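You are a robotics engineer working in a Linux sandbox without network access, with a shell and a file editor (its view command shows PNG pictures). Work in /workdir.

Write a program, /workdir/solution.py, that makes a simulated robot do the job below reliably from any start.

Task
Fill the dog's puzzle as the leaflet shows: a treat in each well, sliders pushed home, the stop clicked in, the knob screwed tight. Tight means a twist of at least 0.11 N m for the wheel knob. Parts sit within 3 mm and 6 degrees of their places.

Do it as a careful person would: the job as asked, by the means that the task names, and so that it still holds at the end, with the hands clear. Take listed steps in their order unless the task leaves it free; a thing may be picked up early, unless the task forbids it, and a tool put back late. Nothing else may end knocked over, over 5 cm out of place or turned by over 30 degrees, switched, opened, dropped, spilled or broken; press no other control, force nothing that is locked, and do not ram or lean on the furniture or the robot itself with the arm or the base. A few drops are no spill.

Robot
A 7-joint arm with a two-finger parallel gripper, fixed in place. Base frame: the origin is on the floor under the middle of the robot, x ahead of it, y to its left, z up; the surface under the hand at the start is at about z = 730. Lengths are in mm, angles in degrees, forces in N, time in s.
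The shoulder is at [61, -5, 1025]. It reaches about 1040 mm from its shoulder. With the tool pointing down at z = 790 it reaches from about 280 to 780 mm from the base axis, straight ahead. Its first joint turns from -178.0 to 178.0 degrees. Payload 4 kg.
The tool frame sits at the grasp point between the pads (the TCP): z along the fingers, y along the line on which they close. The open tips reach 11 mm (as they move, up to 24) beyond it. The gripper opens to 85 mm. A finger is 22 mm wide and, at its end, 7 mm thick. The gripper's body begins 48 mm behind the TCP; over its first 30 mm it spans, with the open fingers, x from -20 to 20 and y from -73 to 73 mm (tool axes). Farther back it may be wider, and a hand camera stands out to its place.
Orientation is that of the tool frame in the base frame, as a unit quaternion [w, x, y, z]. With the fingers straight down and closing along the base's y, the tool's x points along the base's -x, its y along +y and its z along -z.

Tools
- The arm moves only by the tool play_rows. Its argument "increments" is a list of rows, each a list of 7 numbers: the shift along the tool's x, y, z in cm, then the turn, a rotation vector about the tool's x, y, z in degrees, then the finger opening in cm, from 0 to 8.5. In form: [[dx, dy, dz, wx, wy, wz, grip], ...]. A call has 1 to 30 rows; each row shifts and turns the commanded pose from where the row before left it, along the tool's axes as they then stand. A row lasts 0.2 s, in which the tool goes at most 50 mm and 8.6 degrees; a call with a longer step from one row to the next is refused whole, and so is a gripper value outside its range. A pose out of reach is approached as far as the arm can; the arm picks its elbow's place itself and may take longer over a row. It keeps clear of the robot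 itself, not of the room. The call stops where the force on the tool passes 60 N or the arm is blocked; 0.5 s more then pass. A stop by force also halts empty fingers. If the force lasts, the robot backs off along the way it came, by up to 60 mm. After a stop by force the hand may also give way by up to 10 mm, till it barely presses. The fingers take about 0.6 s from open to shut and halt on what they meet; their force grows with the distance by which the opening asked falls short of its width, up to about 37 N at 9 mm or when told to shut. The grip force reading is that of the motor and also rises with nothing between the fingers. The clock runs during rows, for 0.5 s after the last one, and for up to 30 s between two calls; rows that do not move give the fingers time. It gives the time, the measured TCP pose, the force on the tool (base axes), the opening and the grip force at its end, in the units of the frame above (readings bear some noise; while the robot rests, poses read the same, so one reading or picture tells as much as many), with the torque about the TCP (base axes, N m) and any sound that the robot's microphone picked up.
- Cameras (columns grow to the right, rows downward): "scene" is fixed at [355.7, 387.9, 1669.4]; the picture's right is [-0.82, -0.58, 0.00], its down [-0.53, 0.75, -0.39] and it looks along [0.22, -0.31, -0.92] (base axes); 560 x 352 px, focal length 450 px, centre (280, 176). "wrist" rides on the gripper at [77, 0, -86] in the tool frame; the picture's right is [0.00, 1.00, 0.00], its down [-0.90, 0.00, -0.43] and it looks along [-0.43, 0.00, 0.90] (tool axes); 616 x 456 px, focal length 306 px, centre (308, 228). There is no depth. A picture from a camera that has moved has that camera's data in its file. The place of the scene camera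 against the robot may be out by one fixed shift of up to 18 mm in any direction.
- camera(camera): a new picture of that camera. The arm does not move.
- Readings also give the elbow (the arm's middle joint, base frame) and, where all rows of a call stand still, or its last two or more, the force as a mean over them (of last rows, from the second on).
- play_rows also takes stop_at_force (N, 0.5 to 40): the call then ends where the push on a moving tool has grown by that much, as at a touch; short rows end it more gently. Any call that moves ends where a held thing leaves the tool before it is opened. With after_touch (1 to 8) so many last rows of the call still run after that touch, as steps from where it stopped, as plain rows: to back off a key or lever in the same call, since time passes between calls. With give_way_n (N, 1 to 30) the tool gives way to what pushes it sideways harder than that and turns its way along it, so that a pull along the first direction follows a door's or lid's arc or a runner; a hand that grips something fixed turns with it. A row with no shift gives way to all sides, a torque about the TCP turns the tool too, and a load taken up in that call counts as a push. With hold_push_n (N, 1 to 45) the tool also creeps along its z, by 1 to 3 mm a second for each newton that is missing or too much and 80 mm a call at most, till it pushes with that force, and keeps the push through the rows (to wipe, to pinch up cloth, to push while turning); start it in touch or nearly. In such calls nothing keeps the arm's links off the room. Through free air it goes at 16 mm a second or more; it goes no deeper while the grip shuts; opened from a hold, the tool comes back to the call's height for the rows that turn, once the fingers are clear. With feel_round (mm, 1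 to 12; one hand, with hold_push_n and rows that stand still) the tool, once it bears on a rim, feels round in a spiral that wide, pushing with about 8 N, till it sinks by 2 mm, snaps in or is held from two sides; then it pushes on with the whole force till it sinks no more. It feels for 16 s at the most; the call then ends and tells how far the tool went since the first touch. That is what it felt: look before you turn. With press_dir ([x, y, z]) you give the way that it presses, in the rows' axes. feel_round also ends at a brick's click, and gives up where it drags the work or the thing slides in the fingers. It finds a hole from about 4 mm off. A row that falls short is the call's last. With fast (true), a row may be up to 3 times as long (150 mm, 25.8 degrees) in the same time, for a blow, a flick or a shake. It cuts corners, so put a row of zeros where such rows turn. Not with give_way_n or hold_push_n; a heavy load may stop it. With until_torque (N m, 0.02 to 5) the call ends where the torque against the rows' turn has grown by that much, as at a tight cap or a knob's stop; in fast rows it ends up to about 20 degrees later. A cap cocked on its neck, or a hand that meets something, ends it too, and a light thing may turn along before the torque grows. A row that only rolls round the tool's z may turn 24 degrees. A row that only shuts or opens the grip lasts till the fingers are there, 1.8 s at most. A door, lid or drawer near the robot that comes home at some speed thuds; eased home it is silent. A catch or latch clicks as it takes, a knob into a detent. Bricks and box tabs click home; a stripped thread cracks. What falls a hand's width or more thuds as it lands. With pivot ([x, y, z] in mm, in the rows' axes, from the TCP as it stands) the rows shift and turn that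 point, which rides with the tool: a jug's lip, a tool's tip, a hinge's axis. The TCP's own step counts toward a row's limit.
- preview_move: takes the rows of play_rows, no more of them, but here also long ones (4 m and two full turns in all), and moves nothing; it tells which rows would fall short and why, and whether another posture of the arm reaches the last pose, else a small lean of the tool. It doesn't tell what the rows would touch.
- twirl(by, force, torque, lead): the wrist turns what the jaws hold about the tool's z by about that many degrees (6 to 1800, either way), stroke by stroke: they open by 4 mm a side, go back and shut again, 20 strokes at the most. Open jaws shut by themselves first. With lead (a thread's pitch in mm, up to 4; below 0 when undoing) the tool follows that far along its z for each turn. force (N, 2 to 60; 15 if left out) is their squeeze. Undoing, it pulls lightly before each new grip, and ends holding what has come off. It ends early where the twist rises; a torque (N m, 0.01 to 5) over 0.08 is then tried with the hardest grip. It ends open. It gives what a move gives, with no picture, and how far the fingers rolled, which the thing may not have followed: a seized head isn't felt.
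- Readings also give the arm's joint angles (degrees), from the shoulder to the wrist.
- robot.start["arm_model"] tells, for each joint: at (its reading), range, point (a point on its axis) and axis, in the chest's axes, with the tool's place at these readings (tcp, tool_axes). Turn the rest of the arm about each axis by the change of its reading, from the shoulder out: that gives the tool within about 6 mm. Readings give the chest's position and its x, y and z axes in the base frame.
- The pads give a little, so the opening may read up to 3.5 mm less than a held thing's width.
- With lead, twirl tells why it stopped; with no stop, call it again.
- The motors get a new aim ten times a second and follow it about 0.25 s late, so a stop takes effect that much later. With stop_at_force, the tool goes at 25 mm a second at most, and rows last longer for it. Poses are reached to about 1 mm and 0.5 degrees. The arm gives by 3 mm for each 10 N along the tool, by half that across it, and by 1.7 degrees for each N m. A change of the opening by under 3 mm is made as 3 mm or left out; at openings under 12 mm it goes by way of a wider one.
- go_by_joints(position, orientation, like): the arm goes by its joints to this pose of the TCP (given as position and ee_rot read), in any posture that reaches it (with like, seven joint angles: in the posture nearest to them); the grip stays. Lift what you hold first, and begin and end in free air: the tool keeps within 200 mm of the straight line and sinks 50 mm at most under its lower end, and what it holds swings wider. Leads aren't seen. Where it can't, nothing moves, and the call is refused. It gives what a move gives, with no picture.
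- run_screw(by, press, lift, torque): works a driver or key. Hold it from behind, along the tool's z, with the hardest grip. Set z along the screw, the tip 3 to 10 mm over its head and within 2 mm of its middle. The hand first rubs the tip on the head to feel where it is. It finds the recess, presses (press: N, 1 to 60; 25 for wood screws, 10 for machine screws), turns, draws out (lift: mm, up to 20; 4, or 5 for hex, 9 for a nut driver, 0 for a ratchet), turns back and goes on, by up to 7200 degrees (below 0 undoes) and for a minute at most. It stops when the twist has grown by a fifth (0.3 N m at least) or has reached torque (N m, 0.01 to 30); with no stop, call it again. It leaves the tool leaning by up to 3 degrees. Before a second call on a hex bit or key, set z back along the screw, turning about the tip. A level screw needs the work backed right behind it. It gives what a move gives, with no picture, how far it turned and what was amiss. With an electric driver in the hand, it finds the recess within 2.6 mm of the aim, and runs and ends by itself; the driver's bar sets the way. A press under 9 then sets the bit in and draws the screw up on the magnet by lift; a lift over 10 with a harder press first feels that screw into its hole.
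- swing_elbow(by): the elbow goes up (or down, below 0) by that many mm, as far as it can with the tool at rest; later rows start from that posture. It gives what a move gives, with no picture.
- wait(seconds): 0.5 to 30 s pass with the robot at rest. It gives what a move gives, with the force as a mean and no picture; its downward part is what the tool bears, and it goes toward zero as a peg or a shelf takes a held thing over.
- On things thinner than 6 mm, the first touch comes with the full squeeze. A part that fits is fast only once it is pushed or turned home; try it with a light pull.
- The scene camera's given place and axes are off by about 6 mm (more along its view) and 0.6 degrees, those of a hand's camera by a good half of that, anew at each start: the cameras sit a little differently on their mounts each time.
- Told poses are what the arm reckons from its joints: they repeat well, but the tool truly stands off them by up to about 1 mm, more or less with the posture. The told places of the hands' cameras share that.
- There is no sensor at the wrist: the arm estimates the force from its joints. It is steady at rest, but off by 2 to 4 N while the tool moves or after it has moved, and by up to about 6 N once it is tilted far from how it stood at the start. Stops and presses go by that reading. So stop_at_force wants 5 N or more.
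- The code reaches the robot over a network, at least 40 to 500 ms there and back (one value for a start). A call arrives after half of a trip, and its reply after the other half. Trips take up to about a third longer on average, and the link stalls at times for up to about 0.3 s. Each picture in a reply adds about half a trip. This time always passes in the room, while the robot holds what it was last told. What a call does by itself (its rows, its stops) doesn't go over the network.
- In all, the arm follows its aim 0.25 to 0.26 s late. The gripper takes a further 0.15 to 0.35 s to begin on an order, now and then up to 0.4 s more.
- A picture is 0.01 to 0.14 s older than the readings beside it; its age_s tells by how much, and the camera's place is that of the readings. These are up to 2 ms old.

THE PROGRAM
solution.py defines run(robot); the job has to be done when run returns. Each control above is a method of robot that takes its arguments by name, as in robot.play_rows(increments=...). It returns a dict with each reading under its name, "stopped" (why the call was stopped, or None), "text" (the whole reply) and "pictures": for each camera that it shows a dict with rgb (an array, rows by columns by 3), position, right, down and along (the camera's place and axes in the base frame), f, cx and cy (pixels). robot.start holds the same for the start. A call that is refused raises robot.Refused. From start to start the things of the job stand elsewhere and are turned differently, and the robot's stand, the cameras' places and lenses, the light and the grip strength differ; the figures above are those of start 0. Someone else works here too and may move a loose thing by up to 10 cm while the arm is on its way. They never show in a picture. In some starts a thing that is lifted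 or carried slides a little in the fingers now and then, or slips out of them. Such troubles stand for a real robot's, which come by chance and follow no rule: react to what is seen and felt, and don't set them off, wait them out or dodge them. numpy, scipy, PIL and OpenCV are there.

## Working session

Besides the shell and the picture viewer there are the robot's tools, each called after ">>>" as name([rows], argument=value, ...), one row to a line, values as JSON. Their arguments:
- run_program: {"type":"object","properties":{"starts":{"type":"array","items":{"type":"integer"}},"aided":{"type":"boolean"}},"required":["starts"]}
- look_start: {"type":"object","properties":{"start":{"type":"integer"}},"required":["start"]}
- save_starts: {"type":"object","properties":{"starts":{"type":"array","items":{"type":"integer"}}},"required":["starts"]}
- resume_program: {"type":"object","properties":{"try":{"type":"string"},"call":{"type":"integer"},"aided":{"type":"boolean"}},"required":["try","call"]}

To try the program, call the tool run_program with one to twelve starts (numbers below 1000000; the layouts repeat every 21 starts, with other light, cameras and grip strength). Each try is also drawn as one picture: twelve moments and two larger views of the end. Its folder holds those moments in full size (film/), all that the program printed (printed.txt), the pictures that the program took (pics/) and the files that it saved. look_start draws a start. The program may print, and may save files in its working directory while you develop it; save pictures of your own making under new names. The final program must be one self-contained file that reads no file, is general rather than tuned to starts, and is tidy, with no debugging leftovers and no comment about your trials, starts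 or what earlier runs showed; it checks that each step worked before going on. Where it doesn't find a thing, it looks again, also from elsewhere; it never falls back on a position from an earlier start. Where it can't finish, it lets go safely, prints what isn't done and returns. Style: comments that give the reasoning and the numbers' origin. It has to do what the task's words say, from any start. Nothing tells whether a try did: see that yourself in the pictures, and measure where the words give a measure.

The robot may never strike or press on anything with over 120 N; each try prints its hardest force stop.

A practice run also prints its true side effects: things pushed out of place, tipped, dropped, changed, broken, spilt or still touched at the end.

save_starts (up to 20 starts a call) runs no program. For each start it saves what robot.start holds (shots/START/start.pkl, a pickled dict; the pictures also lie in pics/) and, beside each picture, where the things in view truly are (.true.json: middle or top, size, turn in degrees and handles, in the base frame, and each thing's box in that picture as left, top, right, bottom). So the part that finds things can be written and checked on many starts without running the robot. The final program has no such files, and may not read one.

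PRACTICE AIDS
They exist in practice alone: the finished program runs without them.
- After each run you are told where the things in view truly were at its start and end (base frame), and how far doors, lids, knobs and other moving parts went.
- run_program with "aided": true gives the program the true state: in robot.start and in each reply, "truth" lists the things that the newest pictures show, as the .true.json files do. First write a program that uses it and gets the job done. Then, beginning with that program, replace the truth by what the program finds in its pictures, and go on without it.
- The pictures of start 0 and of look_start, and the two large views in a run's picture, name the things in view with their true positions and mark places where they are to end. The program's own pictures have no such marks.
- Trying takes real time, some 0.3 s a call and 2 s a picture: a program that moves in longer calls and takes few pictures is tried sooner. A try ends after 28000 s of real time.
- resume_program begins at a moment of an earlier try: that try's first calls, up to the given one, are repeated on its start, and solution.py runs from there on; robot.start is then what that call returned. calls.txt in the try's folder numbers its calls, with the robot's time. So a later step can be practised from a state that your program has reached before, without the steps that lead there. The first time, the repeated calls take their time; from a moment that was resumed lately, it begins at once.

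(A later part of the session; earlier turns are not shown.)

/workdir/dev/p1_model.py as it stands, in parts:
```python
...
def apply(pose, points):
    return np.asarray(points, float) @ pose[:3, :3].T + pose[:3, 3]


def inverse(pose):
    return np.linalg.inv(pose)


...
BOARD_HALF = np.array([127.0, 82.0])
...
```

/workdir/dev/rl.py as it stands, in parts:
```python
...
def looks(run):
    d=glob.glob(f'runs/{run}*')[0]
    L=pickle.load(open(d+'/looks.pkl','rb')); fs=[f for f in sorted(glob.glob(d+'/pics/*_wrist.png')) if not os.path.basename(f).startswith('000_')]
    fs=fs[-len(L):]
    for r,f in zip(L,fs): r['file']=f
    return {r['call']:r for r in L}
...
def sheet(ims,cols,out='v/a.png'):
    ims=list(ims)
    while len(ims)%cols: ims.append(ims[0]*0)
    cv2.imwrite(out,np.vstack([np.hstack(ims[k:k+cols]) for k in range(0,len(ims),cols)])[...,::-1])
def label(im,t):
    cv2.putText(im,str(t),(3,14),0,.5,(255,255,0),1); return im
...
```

```bash
cd /workdir; cat dev/p3_arm.py dev/p4_table.py dev/p0_dbg.py dev/rl.py dev/build.sh; ls runs/009_start113 runs/009_start113/pics | head -60
```

```text
# ---------------------------------------------------------------------------------- the arm

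UPPER_ARM, FOREARM, HAND = 420.8, 314.5, 309.5      # from robot.start["arm_model"]
REACH = 726.0           # shoulder to wrist: 9 mm short of a stretched arm
ROLL_LIMIT = 168.0      # the last joint ends at 175
TOUCH = 9.0             # well over the force reading's drift of 2 to 4 N
DOWN = frame(turn=(0, 180, 0))


def hand_pose(position, yaw, lean=0.0):
    """Fingers down. The camera looks toward `yaw`; a lean tips the hand that way, camera up."""
    return frame(position, yaw, (0, lean, 0)) @ DOWN


def lean_of(pose):
    return float(np.degrees(np.arcsin(-pose[2, 0])))


class Arm:
    """Moves the hand along straight lines and keeps track of the pose it was last told."""

    def __init__(self, robot):
        self.robot = robot
        self.eye = Eye()
        robot.start.setdefault("arm_model", {"point": [[60, 0, 0], [60, 0, 0]]})  # DBG
        points = np.array(robot.start["arm_model"]["point"])
        self.shoulder = np.array(robot.start["chest position"]) + (*points[0, :2], points[1, 2])
        self.note(robot.start)
        self.gap = min(self.width, 85.0)

    def note(self, reply):
        self.reply = reply
        self.pose = frame(reply["position"])
        self.pose[:3, :3] = Rotation.from_quat(np.roll(reply["ee_rot"], -1)).as_matrix()
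        self.aim = self.pose
        self.width = reply["grip_width"]
        self.force = np.array(reply["contact_force"])
        dbg_note(self, reply)  # DBG

    def look(self):
        reply = self.robot.camera(camera="wrist")
        dbg_look(self, reply)  # DBG
        return View(reply["pictures"]["wrist"], self.eye, self.pose, self.width)

    def wrist(self, pose):
        return apply(pose, (0, 0, -HAND)) - self.shoulder

    def bearing(self, position):
        return float(np.degrees(np.arctan2(position[1] - self.shoulder[1],
                                           position[0] - self.shoulder[0])))

    def roll(self, pose):
        """The last joint's angle with the elbow up: 0 with the camera on the hand's far side."""
        return wrapped(yaw_of(pose) - self.bearing(pose[:3, 3]) - 180)

    def reaches(self, pose, spare=0.0):
        return (250 < np.linalg.norm(self.wrist(pose)) < REACH - spare
                and abs(self.roll(pose)) < ROLL_LIMIT)

    def eased(self, pose):
        """The same pose, with the hand tipped toward the robot as far as it takes to reach it."""
        across = apply(frame(yaw=self.bearing(pose[:3, 3])), (0, -1, 0))
        for angle in np.arange(0, 50, 0.5):
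            tipped = frame(turn=across * angle) @ pose
            tipped[:3, 3] = pose[:3, 3]
            if np.linalg.norm(self.wrist(tipped)) <= REACH:
                break
        return tipped

    def way(self, start, goal, step):
        """Poses along a straight line, rolling the way round that the last joint allows."""
        rolls = self.roll(start), self.roll(goal)
        count = int(max(np.linalg.norm(goal[:3, 3] - start[:3, 3]) / step,
                        abs(rolls[1] - rolls[0]) / 7, abs(lean_of(goal) - lean_of(start)) / 7)) + 1
        poses = []
        for share in np.arange(1, count + 1) / count:
            position = start[:3, 3] * (1 - share) + goal[:3, 3] * share
            yaw = rolls[0] * (1 - share) + rolls[1] * share + self.bearing(position) + 180
            poses.append(hand_pose(position, yaw, lean_of(start) * (1 - share) + lean_of(goal) * share))
        return poses

    def move(self, *poses, gap=None, step=40.0, rest=0, pressing=False, **options):
        """Goes through the poses. Gives why it was stopped, or None.

        Rows add to the pose last told. In free air they are reckoned from the measured pose, which
        makes up for joint friction. While `pressing` the arm gives way, so the told one is kept.
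        """
        self.gap = self.gap if gap is None else float(np.clip(gap, 0, 85))
        rows, last = [], self.aim
        for pose in poses:
            shift = pose[:3, 3] - last[:3, 3]
            turn = Rotation.from_matrix(last[:3, :3].T @ pose[:3, :3]).as_rotvec(degrees=True)
            count = int(max(np.linalg.norm(shift) / step, np.linalg.norm(turn) / 8.4)) + 1
            for index in range(count):
                axes = (last @ frame(turn=turn * index / count))[:3, :3]
                rows.append([*(shift @ axes / count / 10), *(turn / count), self.gap / 10])
            last = pose
        rows += [[0.0] * 6 + [self.gap / 10]] * rest
        for first in range(0, len(rows), 30):
            self.note(self.robot.play_rows(increments=np.array(rows[first:first + 30]).tolist(),
                                           **options))
            if self.reply["stopped"]:
                break
        if pressing and not self.reply["stopped"]:
            self.aim = last
        return self.reply["stopped"]

    def feel(self, goal, step=2.0):
        """Goes toward a pose till it touches something. Tells whether it did."""
        return bool(self.move(goal, step=step, pressing=True, stop_at_force=TOUCH))

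    def heard(self, *sounds):
        lines = [line for line in self.reply["text"].splitlines() if line.startswith("heard")]
        return any(sound in line for sound in sounds for line in lines)

    def jump(self, goal):
        """Goes by the joints to a fingers-down pose, in the posture with the elbow straight up."""
        wrist = self.wrist(goal)
        span = np.linalg.norm(wrist)
        at_shoulder = np.arccos((UPPER_ARM ** 2 + span ** 2 - FOREARM ** 2) / (2 * UPPER_ARM * span))
        elbow = np.arccos((span ** 2 - UPPER_ARM ** 2 - FOREARM ** 2) / (2 * UPPER_ARM * FOREARM))
        lift, elbow = np.degrees([np.arccos(wrist[2] / span) - at_shoulder, elbow])
        like = [self.bearing(goal[:3, 3]), lift, 0, elbow, 0, 180 - lift - elbow, self.roll(goal)]
        self.note(self.robot.go_by_joints(
            position=goal[:3, 3].tolist(), like=[float(angle) for angle in like],
            orientation=np.roll(Rotation.from_matrix(goal[:3, :3]).as_quat(), 1).tolist()))

# ---------------------------------------------------------------------------------- free room

def hand_spheres(gap):
    """The hand in the tool frame as spheres (x, y, z, radius); the fingers are their corners."""
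    half, tip = gap / 2, tip_reach(gap)
    edges = [(11, half, tip), (11, half + 7, tip), (9, half + 15, tip - 5), (9, half + 15, tip - 20),
             (20, half + 22, tip - 36), (20, 63 + 0.12 * gap, -48)]
    fingers = [(sx * x, sy * y, z, 0) for x, y, z in edges for sx in (-1, 0, 1) for sy in (-1, 1)]
    cameras = [(77, 0, -86, 28), (55, 25, -165, 28), (55, -25, -165, 28)]
    return np.array(fingers + cameras + [(0, 0, z, 45) for z in (-93, -160, -230, -310)], float)


def grasp_pose(kind, position, yaw, lean):
    """The hand on a part whose foot is at `position`. A lean dips a corner of the 22 mm pads."""
    tips = position + UP * (kind.tips + 11 * abs(np.sin(np.radians(lean))))
    return hand_pose(tips, yaw, lean) @ frame((0, 0, -tip_reach(kind.width)))


class Table:
    """What is known to stand where."""

    def __init__(self):
        self.board = None
        self.loose = []             # parts that wait, in the base frame
        self.fitted = []            # parts that are in their places, in the board's frame
        self.seen = np.zeros((0, 2))

    def mark_out(self):
        """The work area is what the board and the parts have spanned; the robot's side is open."""
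        outlines = [apply(self.board, block((*BOARD_HALF, 0)))]
        outlines += [apply(part.pose, ring(part.kind.radius, count=12)) for part in self.loose]
        self.seen = np.vstack([self.seen, np.vstack(outlines)[:, :2]])
        self.area = ConvexHull(self.seen).equations
        self.room = ConvexHull(np.vstack([self.seen, self.seen * (0, 1)])).equations

    def on_board(self):
        return [Part(part.kind, self.board @ part.pose) for part in self.fitted]

    def under_board(self, pose):
        return (abs(apply(inverse(self.board), pose[:3, 3])[:2]) < BOARD_HALF).all()

    def free_spots(self, radius):
        """Places in the work area with 15 mm to spare round a part of that radius."""
        low, high = self.seen.min(0), self.seen.max(0)
        for x in np.arange(low[0], high[0], 12):
            for y in np.arange(low[1], high[1], 12):
                spot = frame((x, y, TABLE_Z))
                if ((self.area @ (x, y, 1)).max() < 12 - radius
                        and self.clearance(spot, np.array([[0, 0, 15, radius]])) > 15):
                    yield spot

    def clearance(self, pose, spheres, but=None, above=-np.inf):
        """The least distance of spheres that ride on `pose` from all that is higher than `above`."""
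        centres = apply(pose, spheres[:, :3])
        local = apply(inverse(self.board), centres)[:, :2]
        top = self.board[2, 3]
        track = abs(local - (TRACK_X, np.mean(TRACK_ENDS))) - (TRACK_HALF, np.ptp(TRACK_ENDS) / 2)
        prisms = [((abs(local) - BOARD_HALF).max(1), top), (track.max(1), top + TRACK_HEIGHT),
                  (np.linalg.norm(local - POST[:2], axis=1) - 5, top + POST_HEIGHT)]
        for part in self.loose + self.on_board():
            for solid in part.kind.solids if part is not but else ():
                corners = apply(part.pose, solid)
                middle = corners[:, :2].mean(0)
                radius = np.linalg.norm(corners[:, :2] - middle, axis=1).max()
                prisms.append((np.linalg.norm(centres[:, :2] - middle, axis=1) - radius,
                               corners[:, 2].max()))
        # Other things keep 25 mm from the work area. The tallest, the leaflet, leans back by
        # 20 degrees, so all beyond counts as such a slope.
        beyond = (centres[:, :2] @ self.room[:, :2].T + self.room[:, 2]).max(1)
        gaps = 0.94 * (25 - beyond) + 0.34 * (centres[:, 2] - TABLE_Z)
        for beside, height in prisms:
            if height > above:
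                over = centres[:, 2] - height
                gaps = np.minimum(gaps, np.where((beside > 0) & (over > 0), np.hypot(beside, over),
                                                 np.maximum(beside, over)))
        return float((gaps - spheres[:, 3]).min())


def steepness(view, pose):
    """The angle from the vertical at which a view looks at a place."""
    ray = view.camera[:3, 3] - pose[:3, 3]
    return float(np.degrees(np.arccos(ray[2] / np.linalg.norm(ray))))


def agreed(views, kind, level):
    """The parts on a level that several views bear out, best first.

    Prints on the leaflet look like parts too, but each view puts them somewhere else.
    """
    sightings = [(view, part) for view in views for part in find_upright(view, kind, level)]
    parts = []
    for view, part in sorted(sightings, key=lambda pair: steepness(pair[0], pair[1].pose)):
        if all(apart(part.pose, other.pose) > kind.radius for other in parts):
            support = sum(apart(part.pose, other.pose) < 7 for _, other in sightings)
            outline = apply(part.pose, kind.corners)
            chances = sum(steepness(other, part.pose) < 45 and other.shows(other.project(outline)).all()
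                          for other in views)
            if support >= max(2, chances / 2):
                parts.append(Part(kind, part.pose, support / (chances + 1)))
    return sorted(parts, key=lambda part: -part.score)

import pickle, time
DBG = {"calls": -1, "log": [], "job": None, "t0": time.time()}
SKIP = 0
def dbg_note(arm, reply):
    DBG["calls"] += 1
    skip = ("time", "position", "ee_rot", "contact_force", "torque", "grip_width", "finger_force", "joint angles", "elbow", "chest position", "chest axes", "joints allow a turn about the tool's z of")
    extra = [l[:230] for l in reply["text"].split("\n") if l.split(":")[0] not in skip and not l.startswith("stopped in row") and not l.startswith("arm_model") and DBG["calls"]]
    st = (reply.get("stopped") or "")
    st = "TOUCH" if "changed by as much" in st else st[:120]
    line = f"    #{DBG['calls']} R{time.time()-DBG['t0']:.0f} t{reply['time']} {reply['position']} y{yaw_of(arm.pose):.1f} l{lean_of(arm.pose):.1f} F{reply['contact_force']} Tz{reply['torque'][2]} w{arm.width} {reply['finger_force']} J{reply['joint angles'][2]:.0f},{reply['joint angles'][6]:.0f} {st} {' | '.join(extra)}"
    dbg_write(line)
def dbg_write(line):
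    with open("log.txt", "a") as f: f.write(line + "\n")
def say(*a):
    line = f"[{DBG['calls']}] " + " ".join(str(x) for x in a)
    dbg_write(line)
def dbg_look(arm, reply):
    DBG["calls"] += 1
    job = DBG["job"]
    rec = dict(call=DBG["calls"], tool=arm.pose, gap=arm.width, error=arm.eye.error)
    if job is not None:
        t = job.table
        rec.update(board=t.board, held=job.held and (job.held.kind.name, job.held.pose), loose=[(p.kind.name, p.pose) for p in t.loose], fitted=[(p.kind.name, p.pose) for p in t.fitted])
    rec["truth"] = reply.get("truth")
    if DBG["calls"] < 6: dbg_write(str(list(arm.reply)))
    DBG["log"].append(rec)
    pickle.dump(DBG["log"], open("looks.pkl", "wb"))
    dbg_write(f"    #{DBG['calls']} R{time.time()-DBG['t0']:.0f} picture")
def fmt(pose):
    return f"({pose[0,3]:.1f},{pose[1,3]:.1f},{pose[2,3]:.1f} y{yaw_of(pose):.1f})"
def dif(a, b):
    d = inverse(a) @ b
    return f"d{d[:3,3].round(1)} r{Rotation.from_matrix(d[:3,:3]).as_rotvec(degrees=True).round(1)}"
"""replay helpers for a run folder"""
import sys,pickle,json,glob,os
exec(open('dev/p1_model.py').read()+open('dev/p2_vision.py').read())
K={k.name:k for k in KINDS}
def looks(run):
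    d=glob.glob(f'runs/{run}*')[0]
    L=pickle.load(open(d+'/looks.pkl','rb')); fs=[f for f in sorted(glob.glob(d+'/pics/*_wrist.png')) if not os.path.basename(f).startswith('000_')]
    fs=fs[-len(L):]
    for r,f in zip(L,fs): r['file']=f
    return {r['call']:r for r in L}
def pic(f):
    j=json.load(open(f[:-4]+'.json')); j=dict(j); j['rgb']=cv2.imread(f)[...,::-1].copy(); return j
def views(L,calls=None):
    eye=Eye(); eye.error=L[max(L)]['error']; out={}
    for c,r in L.items():
        p=pic(r['file']) if calls is None or c in calls else None
        if p: out[c]=View(p,eye,r['tool'],r['gap'])
    return out
def draw(view,items,box=None,z=1):
    im=np.clip(view.rgb,0,255).astype(np.uint8).copy()
    im=cv2.resize(im,None,fx=z,fy=z,interpolation=cv2.INTER_CUBIC)
    for shape,pose in items:
        p,n=shape.outline(view,pose); U=view.project(apply(pose,p))
        for u in U[view.shows(U)]: cv2.circle(im,tuple(np.round((u+.5)*z-.5).astype(int)),0,(0,255,0),-1)
    if box is not None:
        x,y,w,h=[int(b*z) for b in box]; im=cv2.getRectSubPix(im,(w,h),(x,y))
    return im
def sheet(ims,cols,out='v/a.png'):
    ims=list(ims)
    while len(ims)%cols: ims.append(ims[0]*0)
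    cv2.imwrite(out,np.vstack([np.hstack(ims[k:k+cols]) for k in range(0,len(ims),cols)])[...,::-1])
def label(im,t):
    cv2.putText(im,str(t),(3,14),0,.5,(255,255,0),1); return im
def dif(a, b):
    d = inverse(a) @ b
    return f"d{d[:3,3].round(1)} r{Rotation.from_matrix(d[:3,:3]).as_rotvec(degrees=True).round(1)}"
#!/bin/bash
cd /workdir/dev && cat p1_model.py p0_dbg.py p2_vision.py p3_arm.py p4_table.py p5_job.py > ../solution.py && python3 -m py_compile ../solution.py && rm -rf ../__pycache__
runs/009_start113:
calls.txt
film
film.png
log.txt
looks.pkl
pics
printed.txt
solution.py

runs/009_start113/pics:
000_scene.json
000_scene.png
000_wrist.json
000_wrist.png
001_scene.json
001_scene.png
006_wrist.json
006_wrist.png
008_wrist.json
008_wrist.png
011_wrist.json
011_wrist.png
014_wrist.json
014_wrist.png
016_wrist.json
016_wrist.png
019_wrist.json
019_wrist.png
023_wrist.json
023_wrist.png
025_wrist.json
025_wrist.png
028_wrist.json
028_wrist.png
032_wrist.json
032_wrist.png
035_wrist.json
035_wrist.png
038_wrist.json
038_wrist.png
042_wrist.json
042_wrist.png
044_wrist.json
044_wrist.png
047_wrist.json
047_wrist.png
050_wrist.json
050_wrist.png
052_wrist.json
052_wrist.png
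055_wrist.json
055_wrist.png
059_wrist.json
059_wrist.png
062_wrist.json
062_wrist.png
065_wrist.json
065_wrist.png
069_wrist.json
```

```bash
cd /workdir; python3 - <<'E'
exec(open('dev/rl.py').read())
L=looks('009_start113')
print(list(L))
for t in L[25]['truth']: print(t)
ims=[label(cv2.imread(L[c]['file'])[...,::-1].copy(),c) for c in (7,9,14,25)] if all(c in L for c in (7,9,14,25)) else [label(cv2.imread(L[c]['file'])[...,::-1].copy(),c) for c in list(L)[1:4]+[25]]
sheet(ims,2)
E
```

```text
[5, 7, 9, 11, 13, 15, 18, 20, 22, 25, 27, 30, 33, 35, 37, 39, 41, 43, 46, 48, 51, 54, 56, 58, 60, 62, 64, 68, 70, 73, 76, 78, 80, 82, 84, 86]
{'name': 'dog puzzle board', 'centre': [625.0, 65.0, 760.0], 'size': [254.0, 164.0, 61.0], 'yaw': -90.0, 'tilt': 0, 'foot_top_z': [730.0, 791.0]}
{'name': 'round dog treat', 'centre': [441.0, 113.0, 736.0], 'size': [21.0, 20.0, 12.0], 'yaw': -161.0, 'tilt': 0, 'foot_top_z': [730.0, 742.0]}
{'name': 'round dog treat', 'centre': [452.0, 171.0, 736.0], 'size': [21.0, 20.0, 12.0], 'yaw': -81.0, 'tilt': 0, 'foot_top_z': [730.0, 742.0]}
{'name': 'round dog treat', 'centre': [426.0, 264.0, 736.0], 'size': [21.0, 20.0, 12.0], 'yaw': 40.0, 'tilt': 0, 'foot_top_z': [730.0, 742.0]}
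{'name': 'round dog treat', 'centre': [504.0, 120.0, 736.0], 'size': [21.0, 20.0, 12.0], 'yaw': -13.0, 'tilt': 0, 'foot_top_z': [730.0, 742.0]}
{'name': 'round dog treat', 'centre': [743.0, 184.0, 736.0], 'size': [21.0, 20.0, 12.0], 'yaw': 13.0, 'tilt': 0, 'foot_top_z': [730.0, 742.0]}
{'name': 'window wheel', 'centre': [646.0, 316.0, 741.0], 'size': [108.0, 105.0, 22.0], 'yaw': -174.0, 'tilt': 0, 'foot_top_z': [730.0, 752.0]}
{'name': 'slider', 'centre': [470.0, -132.0, 744.0], 'size': [40.0, 36.0, 28.0], 'yaw': -137.0, 'tilt': 0, 'foot_top_z': [730.0, 758.0]}
{'name': 'slider', 'centre': [488.0, 23.0, 744.0], 'size': [40.0, 36.0, 28.0], 'yaw': -62.0, 'tilt': 0, 'foot_top_z': [730.0, 758.0]}
{'name': 'cover peg', 'centre': [546.0, -153.0, 753.0], 'size': [40.0, 40.0, 46.0], 'yaw': 138.0, 'tilt': 0, 'foot_top_z': [730.0, 776.0]}
{'name': 'wheel knob', 'centre': [514.0, 328.0, 739.0], 'size': [32.0, 32.0, 18.0], 'yaw': 12.0, 'tilt': 0, 'foot_top_z': [730.0, 748.0]}
{'name': 'track stop', 'centre': [417.0, -22.0, 744.0], 'size': [40.0, 39.0, 28.0], 'yaw': -27.0, 'tilt': 0, 'foot_top_z': [730.0, 758.0]}
{'name': 'small valve', 'centre': [525.0, 437.0, 767.0], 'size': [21.0, 21.0, 52.0], 'yaw': -90.0, 'tilt': 0, 'foot_top_z': [741.0, 793.0]}
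{'name': 'small valve', 'centre': [581.0, 437.0, 767.0], 'size': [21.0, 21.0, 52.0], 'yaw': -90.0, 'tilt': 0, 'foot_top_z': [741.0, 793.0]}
{'name': 'capacitor', 'centre': [645.0, 428.0, 777.0], 'size': [34.0, 34.0, 78.0], 'yaw': -70.0, 'tilt': 0, 'foot_top_z': [737.0, 816.0]}
{'name': 'small valve', 'centre': [581.0, 493.0, 767.0], 'size': [21.0, 21.0, 52.0], 'yaw': -90.0, 'tilt': 0, 'foot_top_z': [741.0, 793.0]}
```

View /workdir/v/a.png

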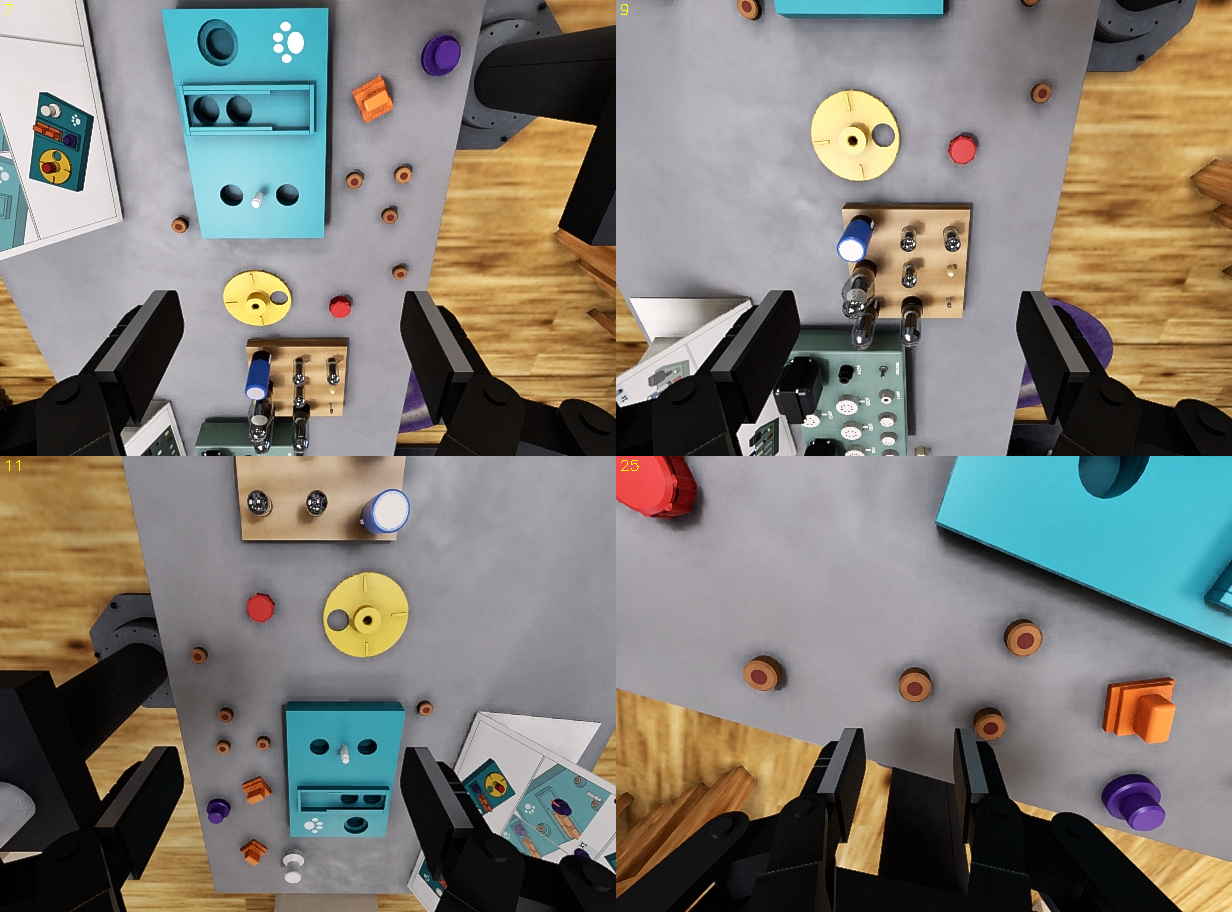

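```bash
cd /workdir; for d in runs/009_start1{01,02,03,04,05,06,07,08,09,11,12}; do echo "== $d"; grep -E 'TROUBLE|PROBE|felt|calibrated' $d/log.txt | cut -c1-170; done
```

```text
== runs/009_start101
[22] calibrated (608.9,83.5,760.0 y-95.5) [0.83 0.98 1.   0.92 0.99 0.95 0.97 0.96] d[-0.8 -1.9 -7.3] r[-0.2 -0.1  0. ]
[206] PROBE 0.24
[211] PROBE 0.32
[216] PROBE 0.45
== runs/009_start102
[22] calibrated (735.0,86.6,760.0 y-90.1) [0.98 1.   1.   0.96 0.79 0.91 0.99 0.89] d[-3.5 -3.3  4. ] r[ 0.1 -0.2  0.1]
[28] TROUBLE the fingers did not close on the treat
[109] TROUBLE the treat is not where it was
[259] PROBE 0.24
[264] PROBE 0.32
[269] PROBE 0.45
== runs/009_start103
[22] calibrated (663.3,118.7,760.0 y-90.3) [0.8  0.98 0.92 0.99 0.97 0.99 0.96] d[-1.9  1.   8.3] r[-0.5  0.   0. ]
[207] PROBE 0.24
[212] PROBE 0.32
[217] PROBE 0.45
== runs/009_start104
[22] calibrated (670.7,151.4,760.0 y-88.1) [0.97 0.94 0.97 0.98 0.8  0.96 0.97 0.96] d[-0.7 -0.7 -1. ] r[ 0.1 -0.1  0.4]
[203] PROBE 0.24
[208] PROBE 0.32
[213] PROBE 0.45
== runs/009_start105
[22] calibrated (662.0,122.6,760.0 y78.1) [0.95 0.95 0.99 0.93 0.85 0.92 0.96 0.96] d[ 1.6 -2.1 -0.4] r[ 0.4  0.1 -0.4]
[73] TROUBLE the fingers did not close on the treat
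[188] TROUBLE the cover peg has slid in the fingers
[262] PROBE 0.24
[267] PROBE 0.32
[272] PROBE 0.45
== runs/009_start106
[22] calibrated (665.4,209.2,760.0 y-179.8) [0.99 0.95 0.98 0.87 0.94 0.98 0.96] d[ 2.7 -0.2  5.7] r[0.1 0.  0.1]
[73] TROUBLE the fingers did not close on the treat
[237] PROBE 0.24
[242] PROBE 0.32
[247] PROBE 0.45
== runs/009_start107
[22] calibrated (721.6,117.6,760.0 y-98.7) [0.98 0.9  0.86 0.74 0.94 0.97 0.91] d[ 3.7  1.7 -1.8] r[-0.2 -0.5  0.1]
[154] TROUBLE the cover peg is not where it was
[225] PROBE 0.24
[230] PROBE 0.32
[235] PROBE 0.45
== runs/009_start108
[22] calibrated (545.7,-22.8,760.0 y0.1) [0.99 0.96 0.96 0.89 0.96 0.98 0.98] d[ 0.7 -1.3  5.6] r[-0.   0.2  0.1]
[61] TROUBLE stopped in row 10: the held thing left the tool; the commanded pose is now the measured one
[198] TROUBLE the wheel is not where it was
[222] TROUBLE the fingers did not close on the wheel
[267] TROUBLE the knob has slid in the fingers
[309] PROBE 0.24
[314] PROBE 0.32
[319] PROBE 0.45
== runs/009_start109
[22] calibrated (568.1,202.5,760.0 y-88.2) [0.99 0.96 1.   0.98 0.87 0.96 0.98 0.96] d[-2.2  0.2  1.9] r[ 0.  -0.  -0.1]
[117] TROUBLE the slider is not where it was
[139] TROUBLE the slider is not where it was
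[236] TROUBLE the knob has slid in the fingers
[278] PROBE 0.24
[283] PROBE 0.32
[288] PROBE 0.45
== runs/009_start111
[22] calibrated (717.3,151.0,760.0 y-99.3) [0.76 0.92 0.99 0.93 0.97 0.94 0.97 0.95] d[ 0.5  1.5 -7.8] r[0.  0.3 0.2]
[205] PROBE 0.24
[210] PROBE 0.32
[215] PROBE 0.45
== runs/009_start112
[22] calibrated (526.6,201.9,760.0 y-99.3) [1.   0.94 0.97 0.95 0.84 0.95 0.99 0.96] d[-1.2  2.9  3.5] r[ 0.2  0.2 -0.4]
[204] PROBE 0.24
[209] PROBE 0.32
[214] PROBE 0.45
```

```bash
cd /workdir; for d in runs/009_start1{01,05,08,11}; do echo "== $d"; sed -n '/STEP knob/,$p' $d/log.txt | grep -E 'rolled|twirled|PROBE|board|heard|confirm' | cut -c1-330; done
```

```text
== runs/009_start101
[194]   board 0.99 d[ 0.3 -0.2  0.1] r[ 0. -0. -0.]
    #197 R1108 t355.9 [615.7, 149.7, 815.3] y4.4 l-0.5 F[-0.7, -0.5, 1.7] Tz0.09 w47.2 0.1 J42,-165  mean force: [-0.19, -0.42, 1.65] | fingers rolled: 960.0 | strokes: 6
[197]   twirled d[ 0.7  0.1 -4.9] r[   0.     0.3 -119.9]
    #198 R1392 t416.2 [615.7, 149.7, 813.0] y4.0 l-0.1 F[-2.9, -0.8, 0.7] Tz0.08 w47.2 0.0 J42,-165  mean force: [-2.91, -0.91, 0.7] | fingers rolled: 720.0 | strokes: 5
[198]   twirled d[ 0.7  0.1 -2.6] r[  -0.5    0.3 -119.6]
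    #199 R1558 t454.1 [616.2, 149.2, 813.4] y-171.1 l0.7 F[-1.9, -0.7, -1.6] Tz0.06 w46.4 0.1 J-4,-7 the twist at the wrist rose to the torque asked for mean force: [-1.85, -0.79, -1.52] | fingers rolled: 219.0 | strokes: 4 | stopped: the twist at the wrist rose to the torque asked for
[199]   twirled d[ 0.4  0.8 -3. ] r[ 1.2  0.2 55.5]
[202]   board 1.0 d[-0.9  0.4 -0.2] r[ 0.  -0.  -0.1]
[202]   confirm knob 0.98 d[ 0.6 -0.2 -0. ] r[ 0. -0. -0.]
    #204 R1630 t470.5 [615.8, 149.2, 813.0] y-179.8 l0.7 F[-1.7, -0.2, 0.9] Tz0.05 w47.2 0.0 J-1,-14 the twist at the wrist rose to the torque asked for mean force: [-1.93, -0.2, 0.85] | fingers rolled: 2.0 | strokes: 2 | stopped: the twist at the wrist rose to the torque asked for
[206] PROBE 0.24
[207]   board 1.0 d[ 0.1 -0.2 -0. ] r[ 0.  0. -0.]
    #209 R1700 t487.0 [616.4, 149.2, 812.8] y171.8 l0.7 F[-0.8, 0.7, -1.0] Tz0.09 w47.2 0.1 J1,-21 the twist at the wrist rose to the torque asked for mean force: [-0.8, 0.57, -0.96] | fingers rolled: 2.0 | strokes: 2 | stopped: the twist at the wrist rose to the torque asked for
[211] PROBE 0.32
[212]   board 0.99 d[-0.   0.3 -0. ] r[0. 0. 0.]
    #214 R1770 t503.3 [616.7, 149.2, 812.7] y161.2 l0.7 F[-0.6, -0.8, 0.7] Tz-0.03 w46.8 0.0 J4,-30 the twist at the wrist rose to the torque asked for mean force: [-0.67, -0.8, 0.66] | fingers rolled: 1.0 | strokes: 2 | stopped: the twist at the wrist rose to the torque asked for
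[216] PROBE 0.45
[217]   board 1.0 d[ 0.1 -0.   0. ] r[0. 0. 0.]
== runs/009_start105
[250]   board 0.95 d[0.1 0.1 0. ] r[-0.  0. -0.]
    #253 R1367 t436.3 [649.3, 57.8, 815.1] y-2.1 l0.1 F[1.0, 0.6, 1.1] Tz0.19 w47.7 0.0 J39,-165  mean force: [0.68, 0.77, 0.04] | fingers rolled: 910.0 | strokes: 6
[253]   twirled d[ 0.7  0.6 -4.2] r[   0.4   -0.  -169.4]
    #254 R1667 t497.2 [648.8, 58.3, 813.5] y-2.5 l0.5 F[-0.2, -0.2, -0.8] Tz-0.22 w47.7 0.1 J42,-164  mean force: [-0.9, 0.56, -0.12] | fingers rolled: 720.0 | strokes: 5
[254]   twirled d[ 0.3  0.  -2.6] r[-1.00e-01 -1.00e-01 -1.69e+02]
    #255 R1853 t537.6 [648.8, 57.9, 813.1] y138.5 l-0.7 F[-0.5, 0.7, 0.9] Tz0.03 w46.5 0.1 J9,-42 the twist at the wrist rose to the torque asked for mean force: [-0.49, 0.77, 0.95] | fingers rolled: 271.0 | strokes: 4 | stopped: the twist at the wrist rose to the torque asked for
[255]   twirled d[ 0.2  0.4 -2.2] r[-0.1  0.1 50. ]
[258]   board 1.0 d[-0.5 -0.2  0.3] r[-0. -0. -0.]
[258]   confirm knob 1.0 d[-0.1 -0.3 -0. ] r[ 0. -0.  0.]
    #260 R1922 t554.2 [648.3, 57.8, 813.6] y131.5 l-0.6 F[0.1, -0.3, 1.2] Tz0.08 w45.6 0.1 J11,-48 the twist at the wrist rose to the torque asked for mean force: [0.32, -0.23, 1.41] | fingers rolled: 2.0 | strokes: 2 | stopped: the twist at the wrist rose to the torque asked for
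[262] PROBE 0.24
[263]   board 1.0 d[ 0.5 -0.6  0.2] r[-0.   0.  -1.5]
    #265 R1981 t570.9 [648.7, 57.4, 813.7] y125.6 l-0.3 F[0.7, -0.7, 0.2] Tz-0.17 w45.6 0.0 J12,-53 the twist at the wrist rose to the torque asked for mean force: [0.69, -0.7, 0.38] | fingers rolled: 2.0 | strokes: 2 | stopped: the twist at the wrist rose to the torque asked for
[267] PROBE 0.32
[268]   board 1.0 d[ 1.2 -4.2 -0. ] r[-0.   0.  -4.7]
    #270 R2041 t587.6 [648.4, 57.7, 813.8] y120.7 l-0.1 F[-0.3, 0.2, 0.3] Tz-0.08 w45.6 0.0 J14,-57 the twist at the wrist rose to the torque asked for mean force: [-0.18, 1.17, -0.13] | fingers rolled: 0.0 | strokes: 2 | stopped: the twist at the wrist rose to the torque asked for
[272] PROBE 0.45
[273]   board 0.85 d[ 1.5 -6.5 -0.4] r[ 0.   0.  -6.9]
== runs/009_start108
[287] boards [('(545.7,-22.9,760.1 y0.2)', 1.0), ('(545.4,-22.4,760.4 y0.1)', 1.0), ('(481.5,507.0,750.6 y-89.6)', 0.14), ('(545.5,-22.6,760.3 y0.2)', 1.0), ('(544.8,-22.5,760.3 y-0.2)', 0.82)]
[297]   board 1.0 d[-0.1  0.3 -0.1] r[-0.  0.  0.]
    #300 R1648 t538.0 [479.8, -22.8, 815.3] y-39.9 l-0.2 F[1.2, 0.6, -2.3] Tz-0.03 w45.6 0.1 J60,-169  mean force: [0.92, 0.61, -2.28] | fingers rolled: 940.0 | strokes: 6
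[300]   twirled d[ 0.7  0.1 -5. ] r[   0.     0.9 -140. ]
    #301 R1966 t600.2 [480.2, -22.7, 813.8] y-40.2 l-0.1 F[0.1, 0.4, -0.9] Tz-0.04 w45.6 0.1 J60,-170  mean force: [-0.13, 0.38, -0.94] | fingers rolled: 720.0 | strokes: 5
[301]   twirled d[ 1.1  0.  -3.5] r[ 2.000e-01  1.000e-01 -1.396e+02]
    #302 R2115 t639.9 [479.7, -22.8, 813.8] y125.7 l0.2 F[-0.2, 0.9, -2.2] Tz0.08 w46.0 0.0 J16,-37 the twist at the wrist rose to the torque asked for mean force: [-0.18, 0.91, -2.1] | fingers rolled: 245.0 | strokes: 4 | stopped: the twist at the wrist rose to the torque asked for
[302]   twirled d[ 0.6  0.1 -3.5] r[ 0.6 -0.  54.4]
[305]   board 1.0 d[ 0.1 -0.1 -0.1] r[ 0.   0.  -0.1]
[305]   confirm knob 0.99 d[-0.1  0.1 -0. ] r[-0.  0.  0.]
    #307 R2167 t656.8 [479.2, -21.8, 813.9] y115.7 l0.2 F[-1.7, 1.1, -0.7] Tz0.06 w46.4 0.0 J18,-44 the twist at the wrist rose to the torque asked for mean force: [-1.74, 1.15, -0.62] | fingers rolled: 2.0 | strokes: 2 | stopped: the twist at the wrist rose to the torque asked for
[309] PROBE 0.24
[310]   board 0.99 d[-0.1  0.2  0.2] r[-0.  0.  0.]
    #312 R2225 t673.7 [479.1, -21.0, 813.9] y109.3 l0.4 F[-2.2, -0.1, -1.8] Tz0.3 w45.6 0.1 J20,-49 the twist at the wrist rose to the torque asked for mean force: [-2.21, -0.04, -1.84] | fingers rolled: 2.0 | strokes: 2 | stopped: the twist at the wrist rose to the torque asked for
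[314] PROBE 0.32
[315]   board 1.0 d[ 0.1 -0.2 -0. ] r[ 0.   0.  -0.1]
    #317 R2288 t690.5 [479.7, -21.2, 813.5] y102.9 l0.6 F[-1.3, 0.9, -0.7] Tz0.07 w46.0 0.2 J22,-54 the twist at the wrist rose to the torque asked for mean force: [-1.39, 0.99, -0.66] | fingers rolled: 2.0 | strokes: 2 | stopped: the twist at the wrist rose to the torque asked for
[319] PROBE 0.45
[320]   board 1.0 d[-0.2 -1.1 -0. ] r[-0.   0.  -1.7]
== runs/009_start111
[193]   board 1.0 d[0.4 0.3 0. ] r[ 0. -0. -0.]
    #196 R1146 t359.3 [729.1, 216.0, 816.6] y30.5 l0.4 F[-0.5, 1.0, 0.8] Tz0.08 w48.1 0.1 J21,-161  mean force: [-0.54, 0.86, 0.94] | fingers rolled: 830.0 | strokes: 6
[196]   twirled d[ 0.1 -0.5 -5.6] r[  0.3  -0.3 110.2]
    #197 R1458 t420.0 [728.7, 215.5, 813.6] y30.3 l0.2 F[-0.6, 1.3, -0.8] Tz0.14 w48.1 0.0 J22,-161  mean force: [-0.73, 1.18, -0.66] | fingers rolled: 720.0 | strokes: 5
[197]   twirled d[ 0.1  0.2 -2.6] r[-1.000e-01 -6.000e-01  1.104e+02]
    #198 R1721 t474.1 [728.7, 215.6, 813.5] y151.0 l0.1 F[-1.0, 1.3, -1.1] Tz0.03 w47.1 0.0 J5,-45 the twist at the wrist rose to the torque asked for mean force: [-0.92, 1.42, -1.06] | fingers rolled: 451.0 | strokes: 5 | stopped: the twist at the wrist rose to the torque asked for
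[198]   twirled d[ 0.1  0.1 -2.5] r[  1.   -0.3 -10.3]
[201]   board 1.0 d[ 0.4  0.4 -0.3] r[ 0.   0.  -0.2]
[201]   confirm knob 0.97 d[-0.2  0.3 -0. ] r[ 0.  0. -0.]
    #203 R1793 t490.6 [728.5, 216.0, 813.1] y144.8 l0.1 F[-1.1, 0.8, 0.7] Tz0.11 w46.7 0.1 J6,-51 the twist at the wrist rose to the torque asked for mean force: [-1.13, 0.91, 0.69] | fingers rolled: 2.0 | strokes: 2 | stopped: the twist at the wrist rose to the torque asked for
[205] PROBE 0.24
[206]   board 1.0 d[-0.3  0.   0.1] r[0. 0. 0.]
    #208 R1864 t507.5 [728.6, 216.0, 813.1] y136.7 l0.2 F[-0.4, 0.1, -0.9] Tz0.14 w47.6 0.0 J7,-58 the twist at the wrist rose to the torque asked for mean force: [-0.41, 0.2, -0.94] | fingers rolled: 2.0 | strokes: 2 | stopped: the twist at the wrist rose to the torque asked for
[210] PROBE 0.32
[211]   board 1.0 d[-0.1  0.2  0.1] r[ 0.  0. -0.]
    #213 R1908 t517.7 [728.3, 216.4, 812.5] y116.7 l0.6 F[0.4, 1.9, -1.0] Tz0.06 w47.1 0.1 J10,-78  mean force: [0.38, 1.98, -1.22] | fingers rolled: 20.0 | strokes: 1
[215] PROBE 0.45
[216]   board 1.0 d[ 0.2  0.  -0.1] r[ 0. -0. -0.]
```

```bash
cd /workdir; show(){ echo "== $1 $2"; awk -v a=$2 -v b=$3 '{ if (match($0,/^ *#[0-9]+/)) {n=substr($1,2)+0} else if (match($0,/^\[[0-9]+\]/)) {n=substr($1,2)+0}; if (n>=a && n<=b) print }' runs/009_start$1/log.txt | sed -e 's/np.float64//g' -e 's/| mean force.*\]//' -e 's/mean force: \[[^]]*\]//' | cut -c1-${4:-190}; }; declare -f show > dev/show.sh; show 102 23 32; show 105 68 76; show 106 68 76;  show 108 55 66
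```

```text
== 102 23
    #23 R122 t42.8 [620.2, 89.7, 889.9] y-89.9 l-0.3 F[1.4, -1.5, 1.0] Tz-0.04 w85.2 0.1 J-16,73  
    #24 R134 t47.8 [604.2, 124.4, 833.6] y139.9 l-4.2 F[1.8, -1.1, 1.8] Tz-0.17 w36.7 0.0 J19,-44  
    #25 R136 picture
[25]   seen (605.3,123.5,730.0 y-0.0) 1.0 d[-0.   0.1  0. ] r[0. 0. 0.]
    #26 R139 t49.1 [604.2, 124.4, 774.5] y139.9 l-4.1 F[2.7, -1.0, 0.6] Tz0.13 w36.7 0.0 J18,-43  
    #27 R143 t50.5 [603.9, 124.6, 759.3] y140.3 l-4.1 F[1.0, -1.2, 0.7] Tz-0.03 w36.7 0.1 J17,-43  
    #28 R146 t52.1 [603.8, 124.6, 759.3] y140.3 l-4.1 F[1.0, -1.2, 0.7] Tz-0.04 w15.6 0.0 J17,-43  
[28] TROUBLE the fingers did not close on the treat
    #29 R149 t53.1 [603.8, 124.6, 759.3] y140.3 l-4.1 F[0.9, -1.2, 0.7] Tz-0.04 w15.6 0.0 J17,-43  
    #30 R151 picture
    #31 R154 t54.6 [603.8, 124.6, 759.3] y140.3 l-4.1 F[1.0, -1.2, 0.7] Tz-0.04 w25.7 0.1 J17,-43  
    #32 R157 t55.8 [603.8, 124.9, 819.1] y140.3 l-4.1 F[0.8, 1.1, 1.0] Tz0.05 w25.7 0.0 J19,-44  
== 105 68
    #68 R276 t96.9 [652.7, 226.8, 860.3] y-91.8 l0.2 F[0.9, 1.3, -1.3] Tz-0.1 w28.8 0.1 J-17,59  
    #69 R281 t99.1 [448.9, 264.7, 833.6] y-79.9 l0.1 F[0.1, -0.2, 0.6] Tz-0.1 w36.9 0.1 J-21,50  
    #70 R283 picture
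[70]   seen (450.7,263.7,730.0 y-0.0) 1.0 d[ 0.8 -0.7  0. ] r[0. 0. 0.]
    #71 R285 t100.3 [451.4, 263.3, 773.8] y-79.9 l0.2 F[-0.6, 0.7, 0.7] Tz-0.13 w36.9 0.0 J-18,48  
    #72 R288 t101.7 [450.6, 263.8, 757.8] y-80.4 l-0.2 F[0.9, -0.3, -0.3] Tz0.13 w36.9 0.0 J-18,48  
    #73 R291 t103.1 [450.4, 263.6, 758.2] y-80.4 l-0.2 F[-0.9, 1.0, -0.1] Tz-0.09 w15.5 0.0 J-18,48  
[73] TROUBLE the fingers did not close on the treat
    #74 R294 t104.1 [450.5, 263.6, 758.3] y-80.4 l-0.2 F[-0.9, 1.0, -0.1] Tz-0.07 w15.5 0.0 J-18,48  
    #75 R295 picture
    #76 R297 t105.3 [450.5, 263.6, 758.3] y-80.4 l-0.2 F[-0.9, 1.2, -0.2] Tz-0.08 w25.7 0.1 J-18,48  
== 106 68
    #68 R293 t94.5 [566.8, 179.6, 859.9] y-170.0 l-0.2 F[0.2, 0.0, -0.2] Tz0.11 w28.2 0.0 J-6,-13  
    #69 R297 t96.9 [553.7, 419.1, 832.6] y-129.9 l-0.0 F[-0.1, 0.9, 0.4] Tz0.26 w36.8 0.0 J-14,3  
    #70 R299 picture
[70]   seen (552.8,417.5,730.0 y-0.0) 0.98 d[-0.3 -1.2  0. ] r[0. 0. 0.]
    #71 R301 t98.1 [553.0, 416.8, 774.0] y-129.9 l-0.0 F[-1.6, -1.3, -0.2] Tz0.36 w36.8 0.1 J-13,3  
    #72 R305 t99.5 [552.4, 417.9, 757.8] y-129.9 l-0.0 F[-0.2, -1.3, 0.9] Tz0.4 w36.8 0.0 J-13,3  
    #73 R308 t100.9 [552.3, 418.0, 757.7] y-129.9 l-0.0 F[-0.2, -1.3, 1.0] Tz0.4 w16.0 0.0 J-13,2  
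[73] TROUBLE the fingers did not close on the treat
    #74 R310 t101.9 [552.3, 418.0, 757.8] y-129.9 l-0.0 F[-0.2, -1.3, 1.0] Tz0.39 w16.0 0.1 J-13,2  
    #75 R312 picture
    #76 R314 t103.1 [552.3, 418.0, 757.8] y-129.9 l-0.0 F[-0.3, -1.2, 0.9] Tz0.4 w25.9 0.1 J-13,2  
== 108 55
    #55 R258 picture
[55]   seen (535.7,202.9,730.0 y-0.0) 1.0 d[ 0.6 -0.3  0. ] r[0. 0. 0.]
    #56 R260 t84.6 [536.5, 202.8, 773.7] y-159.6 l0.1 F[-1.1, -1.0, 0.2] Tz-0.12 w36.8 0.1 J1,-1  
    #57 R264 t86.0 [535.3, 202.6, 758.3] y-160.2 l0.1 F[0.6, 0.6, 0.2] Tz0.19 w36.8 0.1 J1,-2  
    #58 R270 t88.0 [535.4, 202.8, 758.3] y-160.2 l0.2 F[0.7, 0.2, -0.7] Tz0.14 w20.0 24.2 J1,-2  
    #59 R271 picture
[59]   raw [-3.6 -0.3  4.6] [ 0. -0. -0.]
    #60 R276 t89.5 [535.2, 202.5, 815.5] y-160.2 l0.1 F[-0.8, -0.1, -1.8] Tz0.05 w20.0 24.0 J1,-2  
    #61 R284 t92.1 [640.8, 13.0, 813.9] y-150.5 l-0.6 F[-0.9, 0.0, -0.5] Tz0.06 w14.8 0.1 J-1,28 stopped in row 10: the held thing left the tool; the commanded pose is now the measured one 
[61] TROUBLE stopped in row 10: the held thing left the tool; the commanded pose is now the measured one
    #62 R287 t93.1 [640.8, 13.0, 813.9] y-150.6 l-0.5 F[-1.2, -0.2, -0.8] Tz-0.04 w14.8 0.0 J-1,28  
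    #63 R288 picture
    #64 R290 t94.4 [640.8, 13.1, 813.9] y-150.6 l-0.6 F[-1.0, -0.2, -0.8] Tz-0.03 w24.8 0.0 J-1,28  
    #65 R293 t95.7 [641.3, 12.8, 873.8] y-150.6 l-0.6 F[0.5, 0.8, -0.3] Tz-0.01 w24.8 0.1 J-1,28  
    #66 R294 picture
[66] guess [546. -23. 760.]
```

```bash
cd /workdir; python3 - <<'E'
exec(open('dev/rl.py').read())
import itertools
for run in (102,105,106,107,108,109):
    L=looks(f'009_start{run}')
    print('==',run)
    last={}
    for c,r in L.items():
        cur={}
        for t in r['truth'] or []:
            cur.setdefault(t['name'],[]).append((tuple(t['centre']),t['yaw'],t['tilt']))
        for n,v in cur.items():
            for p in v:
                if n in last and all(np.linalg.norm(np.subtract(p[0],q[0]))>2.5 for q in last[n]) and p[0][2]<756 and not (r['board'] is not None and (abs(apply(inverse(r['board']),p[0])[:2])<BOARD_HALF).all() and n!='dog puzzle board'):
                    if c>22: print(c,n,p)
            last.setdefault(n,[]).extend(v)
E
```

```text
== 102
30 round dog treat ((541.0, 160.0, 736.0), 151.0, 0)
== 105
75 round dog treat ((423.0, 211.0, 736.0), 39.0, 0)
198 cover peg ((619.0, 301.0, 753.0), 70.0, 0)
== 106
75 round dog treat ((492.0, 450.0, 736.0), 19.0, 0)
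== 107
29 cover peg ((492.0, 75.0, 753.0), 91.0, 0)
== 108
224 window wheel ((466.0, 290.0, 741.0), 10.0, 0)
277 wheel knob ((379.0, -25.0, 739.0), -106.0, 0)
== 109
246 wheel knob ((565.0, 367.0, 739.0), 163.0, 0)
```

```bash
cd /workdir; source dev/show.sh; show 108 66 200 200 | grep -v '^    #' | grep -vE 'raw|off d|  board|plan' ; echo; show 109 110 165 200 | grep -v '^    #' | grep -vE 'raw|off d|  board'
```

```text
== 108 66
[66] guess [546. -23. 760.]
[79] boards [('(545.9,-23.0,760.0 y-0.0)', 0.98), ('(545.5,-22.9,759.9 y0.1)', 0.96), ('(901.3,270.3,759.8 y-89.9)', 0.17), ('(545.3,-22.7,760.4 y0.1)', 0.97), ('(545.3,-22.6,760.0 y0.1)', 0.88)]
[79] treat [('(394.4,195.1,730.0 y-0.0)', (1.0)), ('(353.5,229.7,730.0 y-0.0)', (1.0)), ('(627.5,35.7,760.0 y-0.0)', (1.0))]
[79] slider [('(382.9,109.1,730.0 y15.6)', (1.25)), ('(374.7,-94.7,730.0 y54.2)', (1.0))]
[79] stop [('(502.2,-187.9,730.0 y-0.0)', (1.0))]
[79] cover peg [('(619.1,-196.3,730.0 y-0.0)', (1.0))]
[79] wheel [('(534.8,325.6,730.0 y29.3)', (2.0))]
[79] knob [('(669.3,150.6,730.0 y-0.0)', (1.33))]
[79] STEP treat [(98.0, 30.0)]
[82]   seen (626.3,36.1,760.0 y-0.0) 1.0 d[-1.1  0.4  0. ] r[0. 0. 0.]
[89]   held 0.95 0.6 first 0.2
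[94]   well (98.0, 30.0) 1364 0.53
[94] STEP treat [(-66.0, 35.0)]
[97]   seen (394.9,195.2,730.0 y-0.0) 0.98 d[0.5 0.1 0. ] r[0. 0. 0.]
[104]   held 1.0 0.4 first -0.2
[109]   well (-66.0, 35.0) 1314 0.47
[109] STEP treat [(-66.0, -35.0)]
[112]   seen (354.6,229.7,730.0 y-0.0) 1.0 d[ 1.1 -0.   0. ] r[0. 0. 0.]
[119]   held 1.0 0.3 first 0.7
[124]   well (-66.0, -35.0) 1326 0.47
[124] STEP slider [51.5]
[127]   seen (375.2,-94.7,730.0 y54.9) 0.98 d[ 0.3 -0.4  0. ] r[0.  0.  0.7]
[134]   held 0.85 1.0 first 0.5
[136]   lowered d[-0.6  0.1 -0.3] r[-0.1 -0.1  0.2]
[138]   slid 0.9 [ 2.4 -5.  -2.1]
[141]   confirm slider 1.0 d[-0.1  0.4  0. ] r[-0.  -0.   0.3]
[141] STEP slider [15.5]
[144]   seen (383.4,109.5,730.0 y16.0) 0.95 d[0.6 0.2 0. ] r[0.  0.  0.3]
[151]   held 0.78 0.8 first 0.3
[153]   lowered d[-0.2 -0.1 -0.2] r[-0.1  0.1  0.1]
[155]   slid 0.3 [-0.2 -4.6  0.5]
[158]   confirm slider 1.0 d[-0.   0.1  0. ] r[-0.  -0.   0.2]
[158] STEP stop []
[161]   seen (502.9,-187.3,730.0 y-0.0) 1.0 d[0.8 0.6 0. ] r[0. 0. 0.]
[168]   held 0.93 0.4 first 0.3
[170]   pressed 0 [-0.8  0.5  4.2] d[ 0.1 -0.2 -1.7] r[0.1 0.  0.2]
[171]   pressed 4 [-3.4  1.  12.4] d[-0.  -0.4 -1.6] r[ 0.2 -0.1  0.2]
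[172]   pressed 8 [-5.9  1.3 19.7] d[-0.1 -0.5 -1.6] r[ 0.1 -0.1  0.2]
[173]   pressed 12 [-7.7  1.6 25.1] d[-0.2 -0.6 -1.5] r[ 0.1 -0.2  0.2]
[174]   pressed 16 [-10.1   1.9  32.2] d[-0.4 -1.  -1.4] r[ 0.1 -0.4  0.2]
[175]   pressed 20 [-12.1   2.1  38.2] d[ 0.  -0.1 -0.2] r[ 0.2 -0.4  0.1]
[179]   confirm stop 0.89 d[0.6 0.7 0. ] r[0. 0. 0.]
[179] STEP cover peg []
[183]   seen (619.1,-196.6,730.0 y-0.0) 0.95 d[-0.1 -0.3  0. ] r[0. 0. 0.]
[190]   held 1.0 0.2 first 0.1
[192]   lowered d[ 0.5  0.6 -0.2] r[0.3 0.2 0.2]
[195]   confirm cover peg 1.0 d[ 0.1 -0.1 -0. ] r[-0. -0. -0.]
[195] STEP wheel []
[198] TROUBLE the wheel is not where it was

== 109 110
[111]   slid 0.6 [-8.  -0.2  3.1]
[114]   confirm slider 0.91 d[0.1 0.4 0. ] r[ 0. -0.  0.]
[114] STEP slider [15.5]
[114]   plan [ 10.5 270.    0. ]
[117] TROUBLE the slider is not where it was
[122] guess [568. 203. 760.]
[135] boards [('(698.8,-179.7,760.9 y-175.5)', 0.07), ('(568.0,202.3,760.1 y-88.2)', 1.0), ('(567.9,202.8,760.2 y-88.2)', 0.99), ('(789.6,748.1,760.0 y75.4)', 0.01), ('(568.3,202.4,760.4 y-88.2)', 1.0
[135] treat []
[135] slider [('(542.3,-60.0,730.0 y41.1)', (1.0))]
[135] stop [('(433.8,41.4,730.0 y-0.0)', (1.0))]
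[135] cover peg [('(722.9,-62.1,730.0 y-0.0)', (0.67))]
[135] wheel [('(617.2,426.5,730.0 y-41.3)', (1.0))]
[135] knob [('(431.5,446.5,730.0 y-0.0)', (1.0))]
[135] STEP slider [15.5]
[135]   plan [ 15.7 270.    0. ]
[139] TROUBLE the slider is not where it was
[144] guess [568. 202. 760.]
[157] boards [('(568.1,199.0,760.3 y91.8)', 0.98), ('(567.9,202.3,760.4 y-88.2)', 1.0), ('(567.7,202.7,760.3 y-88.2)', 1.0), ('(522.0,246.1,760.0 y-178.1)', 0.66), ('(568.2,202.5,760.3 y-88.2)', 1.0),
[157] treat []
[157] slider [('(542.4,-61.5,730.0 y129.5)', (1.0))]
[157] stop [('(433.8,41.2,730.0 y-0.0)', (1.25))]
[157] cover peg [('(722.4,-61.9,730.0 y-0.0)', (0.67))]
[157] wheel [('(617.5,426.5,730.0 y-41.5)', (1.0))]
[157] knob [('(432.0,446.4,730.0 y-0.0)', (1.0))]
[157] STEP slider [15.5]
[157]   plan [ 7.3 90.   0. ]
[160]   seen (542.9,-61.9,730.0 y129.4) 1.0 d[-0.6 -0.1  0. ] r[ 0.   0.  -0.1]
```

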